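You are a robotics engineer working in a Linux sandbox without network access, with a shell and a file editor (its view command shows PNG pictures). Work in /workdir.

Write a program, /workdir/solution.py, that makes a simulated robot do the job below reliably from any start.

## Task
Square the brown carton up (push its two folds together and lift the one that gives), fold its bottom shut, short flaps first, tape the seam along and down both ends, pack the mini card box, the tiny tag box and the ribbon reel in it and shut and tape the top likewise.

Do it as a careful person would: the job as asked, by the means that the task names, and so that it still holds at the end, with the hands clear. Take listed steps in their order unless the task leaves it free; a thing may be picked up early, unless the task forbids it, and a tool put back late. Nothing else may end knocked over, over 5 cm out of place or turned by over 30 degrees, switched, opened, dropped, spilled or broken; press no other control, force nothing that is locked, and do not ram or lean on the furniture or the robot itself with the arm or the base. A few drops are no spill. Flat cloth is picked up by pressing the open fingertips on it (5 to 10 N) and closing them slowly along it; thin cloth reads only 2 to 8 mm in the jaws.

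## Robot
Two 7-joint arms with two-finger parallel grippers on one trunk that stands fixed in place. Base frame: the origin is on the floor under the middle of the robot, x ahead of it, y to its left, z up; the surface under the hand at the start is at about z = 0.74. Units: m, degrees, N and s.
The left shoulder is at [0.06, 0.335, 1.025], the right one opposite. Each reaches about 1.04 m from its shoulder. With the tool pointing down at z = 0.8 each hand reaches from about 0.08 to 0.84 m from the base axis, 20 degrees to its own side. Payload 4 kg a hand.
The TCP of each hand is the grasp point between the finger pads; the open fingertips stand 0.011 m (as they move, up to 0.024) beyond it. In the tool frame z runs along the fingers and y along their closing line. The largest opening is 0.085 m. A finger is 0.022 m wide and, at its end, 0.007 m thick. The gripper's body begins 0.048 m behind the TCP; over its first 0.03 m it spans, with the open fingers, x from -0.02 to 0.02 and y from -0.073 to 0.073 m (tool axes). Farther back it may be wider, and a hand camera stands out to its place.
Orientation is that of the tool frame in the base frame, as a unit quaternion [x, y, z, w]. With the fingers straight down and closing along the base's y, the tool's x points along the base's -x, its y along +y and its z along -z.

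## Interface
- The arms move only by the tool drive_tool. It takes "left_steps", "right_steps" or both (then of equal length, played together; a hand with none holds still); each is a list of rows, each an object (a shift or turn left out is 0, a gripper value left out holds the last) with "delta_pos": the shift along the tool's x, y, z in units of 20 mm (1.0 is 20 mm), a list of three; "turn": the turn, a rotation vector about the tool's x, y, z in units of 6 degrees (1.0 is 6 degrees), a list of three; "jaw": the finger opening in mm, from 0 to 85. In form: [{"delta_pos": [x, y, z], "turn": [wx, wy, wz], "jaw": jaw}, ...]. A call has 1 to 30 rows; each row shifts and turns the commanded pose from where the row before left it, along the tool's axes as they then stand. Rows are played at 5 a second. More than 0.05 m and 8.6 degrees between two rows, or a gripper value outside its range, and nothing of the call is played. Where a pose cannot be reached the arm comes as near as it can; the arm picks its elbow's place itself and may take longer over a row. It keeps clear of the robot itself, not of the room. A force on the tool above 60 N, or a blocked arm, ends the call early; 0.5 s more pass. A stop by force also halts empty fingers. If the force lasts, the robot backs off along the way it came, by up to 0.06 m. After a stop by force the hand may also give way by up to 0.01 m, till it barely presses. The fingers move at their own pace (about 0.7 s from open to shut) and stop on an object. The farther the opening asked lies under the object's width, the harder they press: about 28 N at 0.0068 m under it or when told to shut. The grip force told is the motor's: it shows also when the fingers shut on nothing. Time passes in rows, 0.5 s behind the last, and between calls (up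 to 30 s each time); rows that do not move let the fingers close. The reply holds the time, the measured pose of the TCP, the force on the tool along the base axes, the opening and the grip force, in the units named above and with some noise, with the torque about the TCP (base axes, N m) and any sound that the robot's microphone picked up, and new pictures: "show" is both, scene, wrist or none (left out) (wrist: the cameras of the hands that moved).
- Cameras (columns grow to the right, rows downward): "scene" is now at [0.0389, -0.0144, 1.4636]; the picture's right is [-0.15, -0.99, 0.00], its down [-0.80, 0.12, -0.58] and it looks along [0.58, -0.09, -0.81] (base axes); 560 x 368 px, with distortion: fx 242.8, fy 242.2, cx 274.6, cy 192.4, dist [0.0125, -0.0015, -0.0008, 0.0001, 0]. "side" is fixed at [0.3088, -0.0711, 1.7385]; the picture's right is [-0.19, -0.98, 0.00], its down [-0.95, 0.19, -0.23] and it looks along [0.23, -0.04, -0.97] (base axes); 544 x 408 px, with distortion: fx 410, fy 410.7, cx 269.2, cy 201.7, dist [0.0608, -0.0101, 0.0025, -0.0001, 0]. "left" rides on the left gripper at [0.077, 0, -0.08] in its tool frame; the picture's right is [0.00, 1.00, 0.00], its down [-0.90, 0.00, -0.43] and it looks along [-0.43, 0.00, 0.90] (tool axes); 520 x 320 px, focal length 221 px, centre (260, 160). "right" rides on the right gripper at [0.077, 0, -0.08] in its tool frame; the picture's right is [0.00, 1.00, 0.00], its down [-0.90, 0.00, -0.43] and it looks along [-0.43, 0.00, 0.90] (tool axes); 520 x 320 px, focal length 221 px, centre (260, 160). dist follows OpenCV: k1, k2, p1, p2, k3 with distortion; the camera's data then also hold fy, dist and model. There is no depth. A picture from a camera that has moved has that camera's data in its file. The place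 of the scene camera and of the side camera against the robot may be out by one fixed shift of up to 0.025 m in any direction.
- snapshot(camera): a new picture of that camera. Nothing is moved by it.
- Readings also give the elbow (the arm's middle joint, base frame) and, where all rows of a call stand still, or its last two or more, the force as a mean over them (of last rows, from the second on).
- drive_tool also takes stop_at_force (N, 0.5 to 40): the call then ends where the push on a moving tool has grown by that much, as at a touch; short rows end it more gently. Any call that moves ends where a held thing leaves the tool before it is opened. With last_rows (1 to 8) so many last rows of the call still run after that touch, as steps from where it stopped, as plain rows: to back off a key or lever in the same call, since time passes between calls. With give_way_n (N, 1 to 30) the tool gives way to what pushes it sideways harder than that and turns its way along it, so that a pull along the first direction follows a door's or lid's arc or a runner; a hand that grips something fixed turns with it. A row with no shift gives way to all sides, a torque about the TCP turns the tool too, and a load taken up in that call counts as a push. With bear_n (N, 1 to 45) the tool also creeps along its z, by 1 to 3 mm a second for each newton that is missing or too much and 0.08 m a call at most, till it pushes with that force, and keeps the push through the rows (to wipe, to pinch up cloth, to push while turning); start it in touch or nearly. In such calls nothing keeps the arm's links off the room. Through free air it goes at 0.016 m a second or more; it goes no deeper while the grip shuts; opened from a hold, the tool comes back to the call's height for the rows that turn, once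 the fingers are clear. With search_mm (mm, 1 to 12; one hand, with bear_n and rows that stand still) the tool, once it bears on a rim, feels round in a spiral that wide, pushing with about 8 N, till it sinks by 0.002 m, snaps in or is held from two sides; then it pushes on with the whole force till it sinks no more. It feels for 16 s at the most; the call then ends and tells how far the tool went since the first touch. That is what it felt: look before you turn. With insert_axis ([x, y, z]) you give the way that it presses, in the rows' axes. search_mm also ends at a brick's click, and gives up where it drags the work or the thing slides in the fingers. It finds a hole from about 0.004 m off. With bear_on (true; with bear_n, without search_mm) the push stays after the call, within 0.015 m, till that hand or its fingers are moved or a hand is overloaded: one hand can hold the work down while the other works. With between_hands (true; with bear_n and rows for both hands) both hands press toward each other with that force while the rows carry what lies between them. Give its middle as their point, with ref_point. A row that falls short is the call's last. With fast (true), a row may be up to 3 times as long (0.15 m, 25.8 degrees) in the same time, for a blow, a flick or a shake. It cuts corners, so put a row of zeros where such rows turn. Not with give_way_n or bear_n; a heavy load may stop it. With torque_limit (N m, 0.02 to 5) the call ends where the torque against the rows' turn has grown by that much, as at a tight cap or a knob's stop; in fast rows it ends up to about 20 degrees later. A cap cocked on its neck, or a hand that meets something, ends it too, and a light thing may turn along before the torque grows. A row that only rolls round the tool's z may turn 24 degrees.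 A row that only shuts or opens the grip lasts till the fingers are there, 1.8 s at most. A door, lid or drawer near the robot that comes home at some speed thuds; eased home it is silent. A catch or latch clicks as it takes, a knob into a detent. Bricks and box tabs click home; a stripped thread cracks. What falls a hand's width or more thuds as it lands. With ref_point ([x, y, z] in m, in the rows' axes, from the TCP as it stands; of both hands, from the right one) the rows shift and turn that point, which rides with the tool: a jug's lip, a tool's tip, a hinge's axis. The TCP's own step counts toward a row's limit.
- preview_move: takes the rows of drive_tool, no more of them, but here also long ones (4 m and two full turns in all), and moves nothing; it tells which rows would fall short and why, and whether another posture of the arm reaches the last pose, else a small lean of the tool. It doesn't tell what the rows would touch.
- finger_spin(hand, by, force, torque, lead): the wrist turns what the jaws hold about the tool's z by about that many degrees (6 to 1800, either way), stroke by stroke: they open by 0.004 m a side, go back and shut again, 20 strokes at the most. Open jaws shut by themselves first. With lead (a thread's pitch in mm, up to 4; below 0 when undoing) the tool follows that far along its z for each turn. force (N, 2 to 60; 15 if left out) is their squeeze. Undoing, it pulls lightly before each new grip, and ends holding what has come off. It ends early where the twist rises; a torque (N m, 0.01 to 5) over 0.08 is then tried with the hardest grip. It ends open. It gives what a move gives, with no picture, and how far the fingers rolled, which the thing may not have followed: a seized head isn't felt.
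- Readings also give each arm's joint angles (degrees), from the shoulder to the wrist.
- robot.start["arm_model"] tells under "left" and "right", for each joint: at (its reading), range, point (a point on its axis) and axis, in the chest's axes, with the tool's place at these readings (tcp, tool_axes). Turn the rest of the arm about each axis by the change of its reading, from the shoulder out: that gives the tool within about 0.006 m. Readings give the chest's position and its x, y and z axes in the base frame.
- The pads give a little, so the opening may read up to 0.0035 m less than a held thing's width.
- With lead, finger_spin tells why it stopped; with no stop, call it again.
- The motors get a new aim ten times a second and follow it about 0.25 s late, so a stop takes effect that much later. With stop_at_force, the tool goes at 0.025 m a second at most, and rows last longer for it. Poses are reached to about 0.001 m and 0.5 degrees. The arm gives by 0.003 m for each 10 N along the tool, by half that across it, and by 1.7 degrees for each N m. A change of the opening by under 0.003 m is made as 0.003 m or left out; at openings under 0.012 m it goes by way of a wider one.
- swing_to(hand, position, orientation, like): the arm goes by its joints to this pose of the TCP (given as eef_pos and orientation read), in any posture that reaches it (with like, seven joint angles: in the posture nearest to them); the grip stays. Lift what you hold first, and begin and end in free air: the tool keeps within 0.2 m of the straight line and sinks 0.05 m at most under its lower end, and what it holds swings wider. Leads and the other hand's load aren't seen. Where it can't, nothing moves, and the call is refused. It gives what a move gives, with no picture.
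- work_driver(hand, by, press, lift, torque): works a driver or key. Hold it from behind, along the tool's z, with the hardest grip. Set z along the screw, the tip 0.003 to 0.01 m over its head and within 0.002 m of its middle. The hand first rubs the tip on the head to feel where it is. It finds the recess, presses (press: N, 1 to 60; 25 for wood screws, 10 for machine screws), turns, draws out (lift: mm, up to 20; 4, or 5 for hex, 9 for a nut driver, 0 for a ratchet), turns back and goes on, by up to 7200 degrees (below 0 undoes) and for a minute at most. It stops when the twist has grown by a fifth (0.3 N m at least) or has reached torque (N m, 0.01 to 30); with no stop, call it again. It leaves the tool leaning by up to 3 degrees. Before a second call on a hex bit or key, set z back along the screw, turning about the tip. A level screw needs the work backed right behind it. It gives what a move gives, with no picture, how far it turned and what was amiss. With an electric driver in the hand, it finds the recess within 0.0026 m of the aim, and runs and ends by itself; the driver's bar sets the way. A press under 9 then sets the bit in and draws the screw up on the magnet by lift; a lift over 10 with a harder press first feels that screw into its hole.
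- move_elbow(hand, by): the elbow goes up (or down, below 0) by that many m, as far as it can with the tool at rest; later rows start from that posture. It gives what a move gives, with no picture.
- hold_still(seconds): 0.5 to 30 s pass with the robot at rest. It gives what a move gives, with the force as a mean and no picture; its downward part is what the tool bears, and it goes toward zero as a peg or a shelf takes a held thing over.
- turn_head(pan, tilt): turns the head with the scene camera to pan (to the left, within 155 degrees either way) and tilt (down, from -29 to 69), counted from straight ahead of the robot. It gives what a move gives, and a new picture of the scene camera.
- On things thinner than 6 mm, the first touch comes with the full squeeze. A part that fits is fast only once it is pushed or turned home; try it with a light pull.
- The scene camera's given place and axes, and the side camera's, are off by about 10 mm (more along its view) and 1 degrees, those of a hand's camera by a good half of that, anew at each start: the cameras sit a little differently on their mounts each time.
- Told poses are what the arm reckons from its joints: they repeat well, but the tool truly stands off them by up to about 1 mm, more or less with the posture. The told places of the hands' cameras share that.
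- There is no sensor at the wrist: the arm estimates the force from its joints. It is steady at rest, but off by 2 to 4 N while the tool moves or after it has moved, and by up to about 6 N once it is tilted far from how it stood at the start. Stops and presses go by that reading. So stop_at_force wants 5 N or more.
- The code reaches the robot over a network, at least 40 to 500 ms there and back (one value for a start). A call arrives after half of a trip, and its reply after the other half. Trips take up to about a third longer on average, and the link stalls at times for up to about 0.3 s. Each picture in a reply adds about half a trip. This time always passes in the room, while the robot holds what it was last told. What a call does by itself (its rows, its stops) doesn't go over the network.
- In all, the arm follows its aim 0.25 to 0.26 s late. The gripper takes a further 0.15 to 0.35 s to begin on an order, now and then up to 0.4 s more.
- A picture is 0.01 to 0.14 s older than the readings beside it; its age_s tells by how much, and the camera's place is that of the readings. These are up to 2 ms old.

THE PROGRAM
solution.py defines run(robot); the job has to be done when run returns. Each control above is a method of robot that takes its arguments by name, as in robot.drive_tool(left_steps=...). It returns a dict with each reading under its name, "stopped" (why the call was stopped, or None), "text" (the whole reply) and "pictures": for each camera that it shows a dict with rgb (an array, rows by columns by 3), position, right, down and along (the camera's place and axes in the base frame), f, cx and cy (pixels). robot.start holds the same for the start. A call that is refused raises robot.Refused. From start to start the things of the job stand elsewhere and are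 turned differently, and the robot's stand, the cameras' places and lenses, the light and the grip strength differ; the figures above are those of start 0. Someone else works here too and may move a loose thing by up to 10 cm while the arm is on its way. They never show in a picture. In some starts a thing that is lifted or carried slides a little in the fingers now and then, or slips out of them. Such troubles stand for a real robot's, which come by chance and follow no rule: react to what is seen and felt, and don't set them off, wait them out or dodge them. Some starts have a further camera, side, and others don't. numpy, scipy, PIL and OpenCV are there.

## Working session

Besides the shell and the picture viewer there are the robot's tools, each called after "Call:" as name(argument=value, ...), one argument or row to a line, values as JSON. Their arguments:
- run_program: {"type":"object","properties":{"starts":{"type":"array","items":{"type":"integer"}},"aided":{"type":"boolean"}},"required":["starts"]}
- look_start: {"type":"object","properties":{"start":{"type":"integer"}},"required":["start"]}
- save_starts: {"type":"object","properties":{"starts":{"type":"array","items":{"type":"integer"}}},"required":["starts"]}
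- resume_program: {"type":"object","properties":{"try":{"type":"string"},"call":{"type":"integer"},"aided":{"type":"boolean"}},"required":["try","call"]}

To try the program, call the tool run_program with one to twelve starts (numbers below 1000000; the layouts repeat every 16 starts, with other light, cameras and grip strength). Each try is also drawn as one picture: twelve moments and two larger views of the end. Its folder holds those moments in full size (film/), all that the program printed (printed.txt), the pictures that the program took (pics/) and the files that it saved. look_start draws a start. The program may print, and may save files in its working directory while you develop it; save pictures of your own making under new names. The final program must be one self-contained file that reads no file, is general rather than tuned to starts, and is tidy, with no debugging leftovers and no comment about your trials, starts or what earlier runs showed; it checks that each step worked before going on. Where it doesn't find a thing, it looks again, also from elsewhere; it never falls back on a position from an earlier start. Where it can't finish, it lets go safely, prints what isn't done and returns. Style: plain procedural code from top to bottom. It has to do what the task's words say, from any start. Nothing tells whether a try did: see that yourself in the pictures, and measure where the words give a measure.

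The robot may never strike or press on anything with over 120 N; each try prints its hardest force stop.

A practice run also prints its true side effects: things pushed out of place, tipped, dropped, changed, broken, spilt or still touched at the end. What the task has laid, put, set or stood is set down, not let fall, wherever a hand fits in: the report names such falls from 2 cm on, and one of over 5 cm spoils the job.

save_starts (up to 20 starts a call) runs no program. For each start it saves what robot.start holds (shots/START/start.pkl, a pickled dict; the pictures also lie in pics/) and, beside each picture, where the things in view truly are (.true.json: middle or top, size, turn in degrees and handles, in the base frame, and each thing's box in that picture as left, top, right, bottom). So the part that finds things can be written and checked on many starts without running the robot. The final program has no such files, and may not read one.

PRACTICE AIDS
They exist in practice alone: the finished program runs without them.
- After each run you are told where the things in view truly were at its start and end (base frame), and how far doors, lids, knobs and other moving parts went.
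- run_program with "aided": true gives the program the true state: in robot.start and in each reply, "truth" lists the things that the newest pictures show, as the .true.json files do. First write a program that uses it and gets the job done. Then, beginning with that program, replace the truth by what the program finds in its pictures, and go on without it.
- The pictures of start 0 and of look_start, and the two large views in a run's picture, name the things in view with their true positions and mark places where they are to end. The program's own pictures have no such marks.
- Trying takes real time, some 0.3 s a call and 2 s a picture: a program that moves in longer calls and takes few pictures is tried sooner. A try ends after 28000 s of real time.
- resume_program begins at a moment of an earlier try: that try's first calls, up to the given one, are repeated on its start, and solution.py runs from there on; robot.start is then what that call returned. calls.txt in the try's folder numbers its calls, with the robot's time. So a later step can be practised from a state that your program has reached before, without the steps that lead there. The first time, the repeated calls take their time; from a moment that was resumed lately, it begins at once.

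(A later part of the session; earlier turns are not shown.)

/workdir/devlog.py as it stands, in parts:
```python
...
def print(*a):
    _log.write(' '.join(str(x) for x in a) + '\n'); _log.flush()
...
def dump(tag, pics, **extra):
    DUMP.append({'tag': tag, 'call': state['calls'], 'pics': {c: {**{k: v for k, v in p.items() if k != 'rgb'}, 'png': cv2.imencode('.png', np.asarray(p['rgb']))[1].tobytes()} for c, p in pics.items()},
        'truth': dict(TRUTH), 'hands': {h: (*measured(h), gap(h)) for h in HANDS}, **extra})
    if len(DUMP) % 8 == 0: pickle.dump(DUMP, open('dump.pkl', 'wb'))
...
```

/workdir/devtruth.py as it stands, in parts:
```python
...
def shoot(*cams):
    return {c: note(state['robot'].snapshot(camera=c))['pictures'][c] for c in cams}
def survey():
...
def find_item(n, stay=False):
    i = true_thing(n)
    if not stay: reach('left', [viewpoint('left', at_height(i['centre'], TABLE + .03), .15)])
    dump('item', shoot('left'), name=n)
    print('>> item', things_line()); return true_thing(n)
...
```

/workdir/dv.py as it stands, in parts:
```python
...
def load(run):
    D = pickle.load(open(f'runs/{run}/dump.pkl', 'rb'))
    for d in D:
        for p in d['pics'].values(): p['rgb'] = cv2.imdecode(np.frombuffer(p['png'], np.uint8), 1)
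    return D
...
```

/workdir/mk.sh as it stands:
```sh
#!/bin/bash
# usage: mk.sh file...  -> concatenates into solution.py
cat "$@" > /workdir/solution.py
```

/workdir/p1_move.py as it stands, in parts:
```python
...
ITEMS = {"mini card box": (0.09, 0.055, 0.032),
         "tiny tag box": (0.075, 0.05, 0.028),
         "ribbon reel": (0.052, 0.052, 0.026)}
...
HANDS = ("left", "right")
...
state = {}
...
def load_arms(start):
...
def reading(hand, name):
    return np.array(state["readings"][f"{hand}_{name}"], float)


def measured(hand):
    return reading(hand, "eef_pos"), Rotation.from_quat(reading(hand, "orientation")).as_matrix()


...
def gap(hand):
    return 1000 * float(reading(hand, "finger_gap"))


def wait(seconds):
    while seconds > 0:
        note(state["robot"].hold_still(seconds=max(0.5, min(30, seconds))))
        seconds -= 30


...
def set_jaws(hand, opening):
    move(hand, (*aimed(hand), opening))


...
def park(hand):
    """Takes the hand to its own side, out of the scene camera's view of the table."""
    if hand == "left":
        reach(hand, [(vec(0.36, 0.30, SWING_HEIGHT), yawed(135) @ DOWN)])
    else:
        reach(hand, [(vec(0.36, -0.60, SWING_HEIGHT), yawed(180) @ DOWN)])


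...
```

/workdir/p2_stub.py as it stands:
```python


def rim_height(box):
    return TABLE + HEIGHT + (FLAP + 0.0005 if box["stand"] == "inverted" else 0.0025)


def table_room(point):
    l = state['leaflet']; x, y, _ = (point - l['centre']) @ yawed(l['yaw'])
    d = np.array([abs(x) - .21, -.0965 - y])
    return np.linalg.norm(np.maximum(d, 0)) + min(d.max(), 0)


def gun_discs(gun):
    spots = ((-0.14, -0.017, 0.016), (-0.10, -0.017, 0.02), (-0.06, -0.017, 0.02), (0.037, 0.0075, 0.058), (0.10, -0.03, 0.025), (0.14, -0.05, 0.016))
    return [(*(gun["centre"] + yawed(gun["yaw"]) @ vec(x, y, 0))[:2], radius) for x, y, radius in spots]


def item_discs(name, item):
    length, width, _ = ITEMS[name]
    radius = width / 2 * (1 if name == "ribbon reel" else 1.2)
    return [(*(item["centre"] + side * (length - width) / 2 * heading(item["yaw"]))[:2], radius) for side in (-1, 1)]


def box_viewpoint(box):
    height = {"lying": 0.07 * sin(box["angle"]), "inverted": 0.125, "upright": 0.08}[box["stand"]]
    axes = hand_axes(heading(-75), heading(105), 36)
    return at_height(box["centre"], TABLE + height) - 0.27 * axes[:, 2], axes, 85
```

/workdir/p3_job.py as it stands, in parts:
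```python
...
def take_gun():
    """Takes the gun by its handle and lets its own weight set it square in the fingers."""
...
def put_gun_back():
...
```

View /workdir/tmp/v.png

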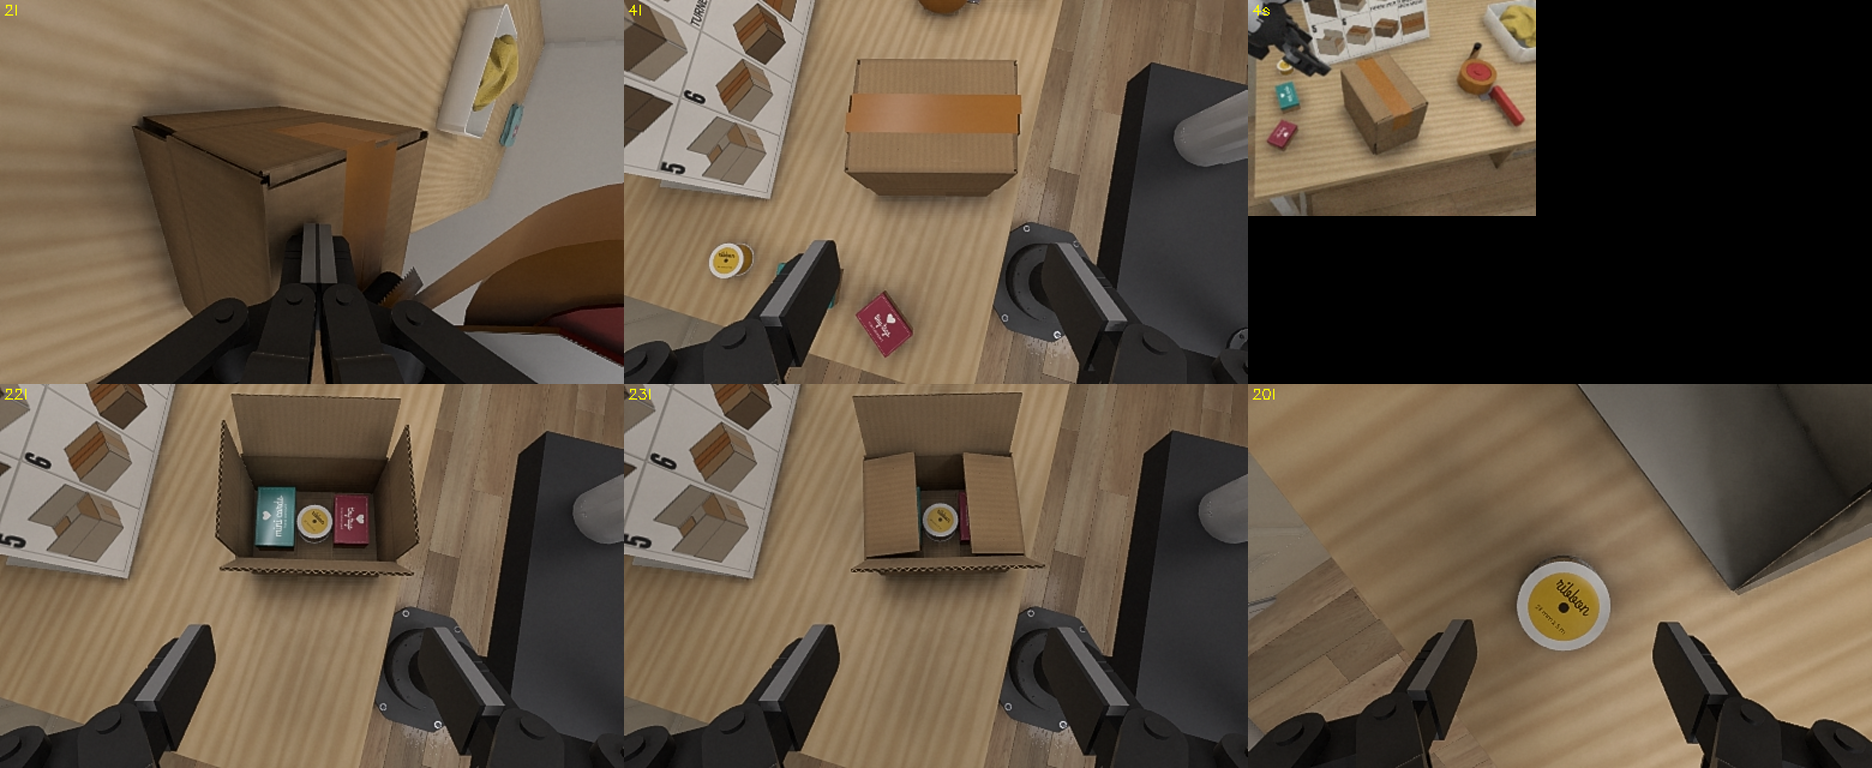

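```bash
cd /workdir && grep -E 'lay_tape|draw_nearer|pack:|pack\.' runs/036_start0/log.txt | sed -E 's/stage\.//; s/ q \[.*//; s/  +/ /g; s/\[ /[/g' | cut -c1-130 | awk 'NR>=9 && NR<=27 || /draw/ || NR>66' ; python3 dv.py 036_start0 2 4 4s@240,140,340,250 2l@150,80,380,280
```

```text
 #165 t500 lay_tape:781 r [0.52 -0.174 1.1 ] e [0 1 4] 0.5 F [4 3 5] T [-0. -0.1 0. ] g22.0
 #167 t506 lay_tape:783 l [0.541 -0.102 0.938] e [0 0 -1] 0.2 F [2 2 4] T [0.2 0.4 -0.2] g0.0
 #168 t508 lay_tape:784 l [0.542 -0.104 0.921] e [1 -2 10] 0.8 F [0 4 18] T [-0. 0.3 -0.2] g0.0
 #170 t511 lay_tape:786 r [0.435 -0.196 1.096] e [-1 1 1] 0.8 F [1 2 0] T [-0.3 0.4 0.1] g22.0
 #171 t514 lay_tape:787 l [0.555 -0.156 0.921] e [1 -3 11] 0.9 F [0 0 20] T [0.4 0.4 0. ] g0.0
 #172 t520 lay_tape:789 r [0.25 -0.243 1.04 ] e [0 0 -1] 0.3 F [3 4 -4] T [-0.2 0. 0.2] g22.0
 #174 t521 lay_tape:792 r [0.247 -0.243 1.023] e [0 0 -2] 0.3 F [3 6 -4] T [-0.1 -0.1 0.2] g22.0
 #175 t522 lay_tape.settle:292 r [0.247 -0.243 1.025] e [0 0 0] 0.2 F [2 5 -3] T [-0.2 -0.1 -0.1] g22.0
 #176 t524 lay_tape:793 r [0.262 -0.239 1.025] e [-2 1 0] 1.0 F [-1 4 -4] T [-0.1 0.2 -0.1] g22.4
 #177 t524 lay_tape:793 r [0.266 -0.238 1.026] e [-2 0 1] 1.3 F [-2 2 -3] T [-0.4 0.4 0. ] g22.8
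 #178 t525 lay_tape:793 r [0.269 -0.238 1.025] e [-2 0 0] 1.4 F [-3 4 -4] T [-0.4 0.4 -0.1] g23.2
 #179 t529 lay_tape:794 r [0.269 -0.238 0.966] e [-2 0 1] 1.1 F [-2 3 -4] T [-0.2 0.4 0.2] g23.2
 #180 t530 lay_tape:797 r [0.292 -0.232 0.988] e [0 0 0] 0.2 F [1 4 -4] T [-0.3 0.2 -0. ] g23.7
 #181 t532 lay_tape:797 r [0.31 -0.227 1.003] e [-3 0 1] 0.7 F [-7 2 1] T [-0.4 0.2 -0.3] g23.2
 #182 t533 lay_tape:797 r [0.325 -0.222 1.016] e [-5 0 4] 1.2 F [-7 0 4] T [-0.5 0.5 -0. ] g23.2
 #183 t536 lay_tape:800 r [0.286 -0.234 1.015] e [1 0 -1] 0.2 F [4 5 -4] T [-0.1 -0.1 0.1] g22.4
 #184 t539 lay_tape:801 r [0.421 -0.421 1.119] e [1 -1 -1] 0.6 F [3 6 -5] T [0.1 -0.5 -0.2] g22.0
 #185 t541 lay_tape:802 l [0.529 -0.057 1.024] e [-1 0 0] 0.1 F [2 -2 1] T [0.3 0.1 -0.2] g0.0
 #241 t703 pack.pick_up.find_item.reach:331 l [0.566 0.109 0.9 ] e [0 0 0] 0.2 F [0 -1 4] T [0.3 0.4 0.1] g85.3
 #296 t803 pack.pick_up.draw_nearer.reach:331 l [0.838 0.059 0.83 ] e [0 0 0] 0.2 F [0 -1 4] T [0.2 0.4 0.1] g0.0
 #297 t809 pack.pick_up.draw_nearer:841 l [0.733 0.087 0.83 ] e [0 1 -1] 0.2 F [1 0 1] T [0.1 0.2 -0. ] g0.0
 #300 t818 pack.pick_up.draw_nearer.reach:331 l [0.821 0.063 0.83 ] e [-1 0 0] 0.2 F [2 -2 3] T [0.4 0.5 0.1] g0.0
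 #301 t824 pack.pick_up.draw_nearer:841 l [0.715 0.09 0.828] e [-1 0 -2] 0.2 F [3 -2 2] T [0.3 0.6 0.1] g0.0
 #310 t840 pack.pick_up:866 l [0.803 0.068 0.818] e [0 0 1] 0.2 F [0 -2 0] T [0.3 0.2 0. ] g51.2
 #311 t845 pack.reach:331 l [0.498 -0.184 0.996] e [0 0 2] 0.4 F [0 -2 2] T [0.2 0.1 -0.1] g51.2
 #312 t846 pack.reach.settle:292 l [0.498 -0.182 0.992] e [0 1 -2] 0.5 F [3 -3 2] T [0.4 0.4 -0. ] g51.2
 #315 t847 pack:890 l [0.498 -0.182 0.923] e [0 1 -1] 0.4 F [0 -2 1] T [0.4 0.2 0. ] g51.2
 #316 t853 pack:891 l [0.498 -0.182 0.802] e [0 2 26] 0.5 F [1 -1 2] T [0.2 0.1 0. ] g51.2
 #317 t854 pack.set_jaws:284 l [0.498 -0.182 0.802] e [0 0 0] 0.0 F [1 -1 1] T [0.2 0.1 0. ] g60.3
 #319 t856 pack:898 l [0.496 -0.174 0.836] e [0 0 0] 0.0 F [1 -2 1] T [0.3 0.1 -0.1] g60.3
 #320 t859 pack:899 l [0.497 -0.183 0.973] e [-1 0 -1] 0.5 F [1 -1 0] T [0.3 0.2 -0.1] g60.3
```

View /workdir/tmp/v.png

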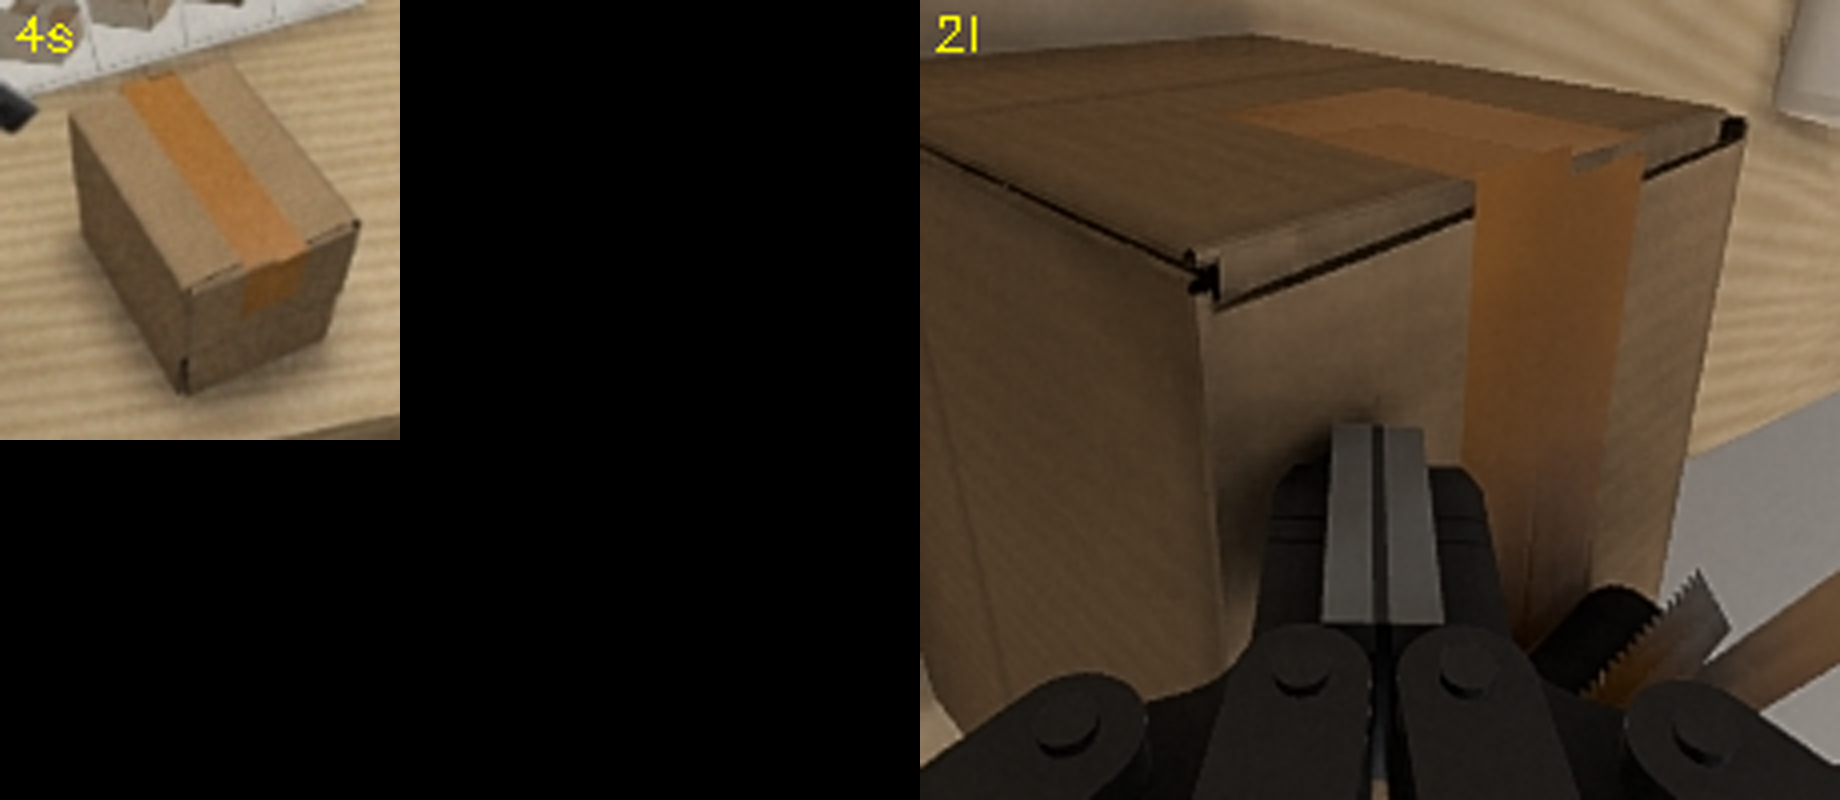

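```bash
cd /workdir && python3 - <<'E'
import pickle
s=pickle.load(open('shots/3/start.pkl','rb'))
print([k for k in s]); print(s.get('text','')[:300])
E
grep -rhoE "grip(per)?_?force.{0,12}" runs/0[0-3]*/printed.txt runs/0[0-3]*/log.txt 2>/dev/null | sort | uniq -c | sort -rn | head; cat clr.py; grep -n "STOPPED stopped in row 18" runs/036_start0/log.txt | cut -c1-420
```

```text
['stopped', 'text', 'time', 'left_eef_pos', 'left_orientation', 'left_force', 'left_ft_torque', 'left_finger_gap', 'left_gripper_force', 'left_joint angles', 'left_elbow', 'right_eef_pos', 'right_orientation', 'right_force', 'right_ft_torque', 'right_finger_gap', 'right_gripper_force', 'right_joint angles', 'right_elbow', 'chest position', 'chest axes', 'head pan, tilt', 'pictures', 'arm_model']
time: 0.0
left_eef_pos: [0.426, 0.1734, 1.0671]
left_orientation: [-0.001, 1.0, 0.0, 0.0]
left_force: [0.0, 0.0, 0.0]
left_ft_torque: [0.0, 0.0, 0.0]
left_finger_gap: 0.0851
left_gripper_force: 0.0
left_joint angles: [-1.7, 15.0, -32.4, 87.7, 8.1, 79.7, 148.7]
left_elbow: [0.1648, 0.34, 1.4321]
righ
      1 gripper_force: 28.1
      1 gripper_force: 0.2
      1 gripper_force: 0.1
      1 gripper_force: 0.0
def capsules(hand, q):
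    tcp, tool, P, A = forward(hand, np.array(q, float))
    z, x, y = tool[:, 2], tool[:, 0], tool[:, 1]
    w = tcp - .31 * z
    return [('upper', P[1], P[3], .05), ('fore', P[3], w, .047), ('hand', w, tcp - .1 * z, .045), ('cam', tcp - .107 * z - .04 * x, tcp - .107 * z + .08 * x, .025),
            ('knuck', tcp - .075 * z - .045 * y, tcp - .075 * z + .045 * y, .022), ('tip', tcp - .06 * z, tcp + .012 * z, .012)]
def seg_dist(a, b, c, d):
    s = np.linspace(0, 1, 15)[:, None]; P = a + (b - a) * s; t = np.clip((P - c) @ (d - c) / ((d - c) @ (d - c)), 0, 1)
    return np.linalg.norm(P - c - t[:, None] * (d - c), axis=1).min()
def arm_gap(ql, qr):
    return min((seg_dist(a[1], a[2], b[1], b[2]) - a[3] - b[3], a[0], b[0]) for a in capsules('left', ql) for b in capsules('right', qr))
159:>> STOPPED stopped in row 18 (left hand): the force on the tool changed by as much as was asked; the commanded pose now lies on the row's line, as far along as the tool got
```

```bash
cd /workdir
cat > probe.py <<'E'

def _run(robot):
    state.update(robot=robot, readings=dict(robot.start)); load_arms(robot.start)
    state["aim"] = {hand: measured(hand) for hand in HANDS}
    dump('start', robot.start['pictures'])
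    survey()
    for n in ITEMS: find_item(n)
    set_jaws('left', 0); wait(.5); park('left')
    take_gun()
    print('>> GRIP', reading('left', 'gripper_force'), reading('right', 'gripper_force'), gap('right'))
    put_gun_back(); dump('end', shoot('scene', 'right'))
E
./mk.sh p1_move.py p2_stub.py p3_job.py devlog.py devtruth.py probe.py
```

```text
(no output)
```

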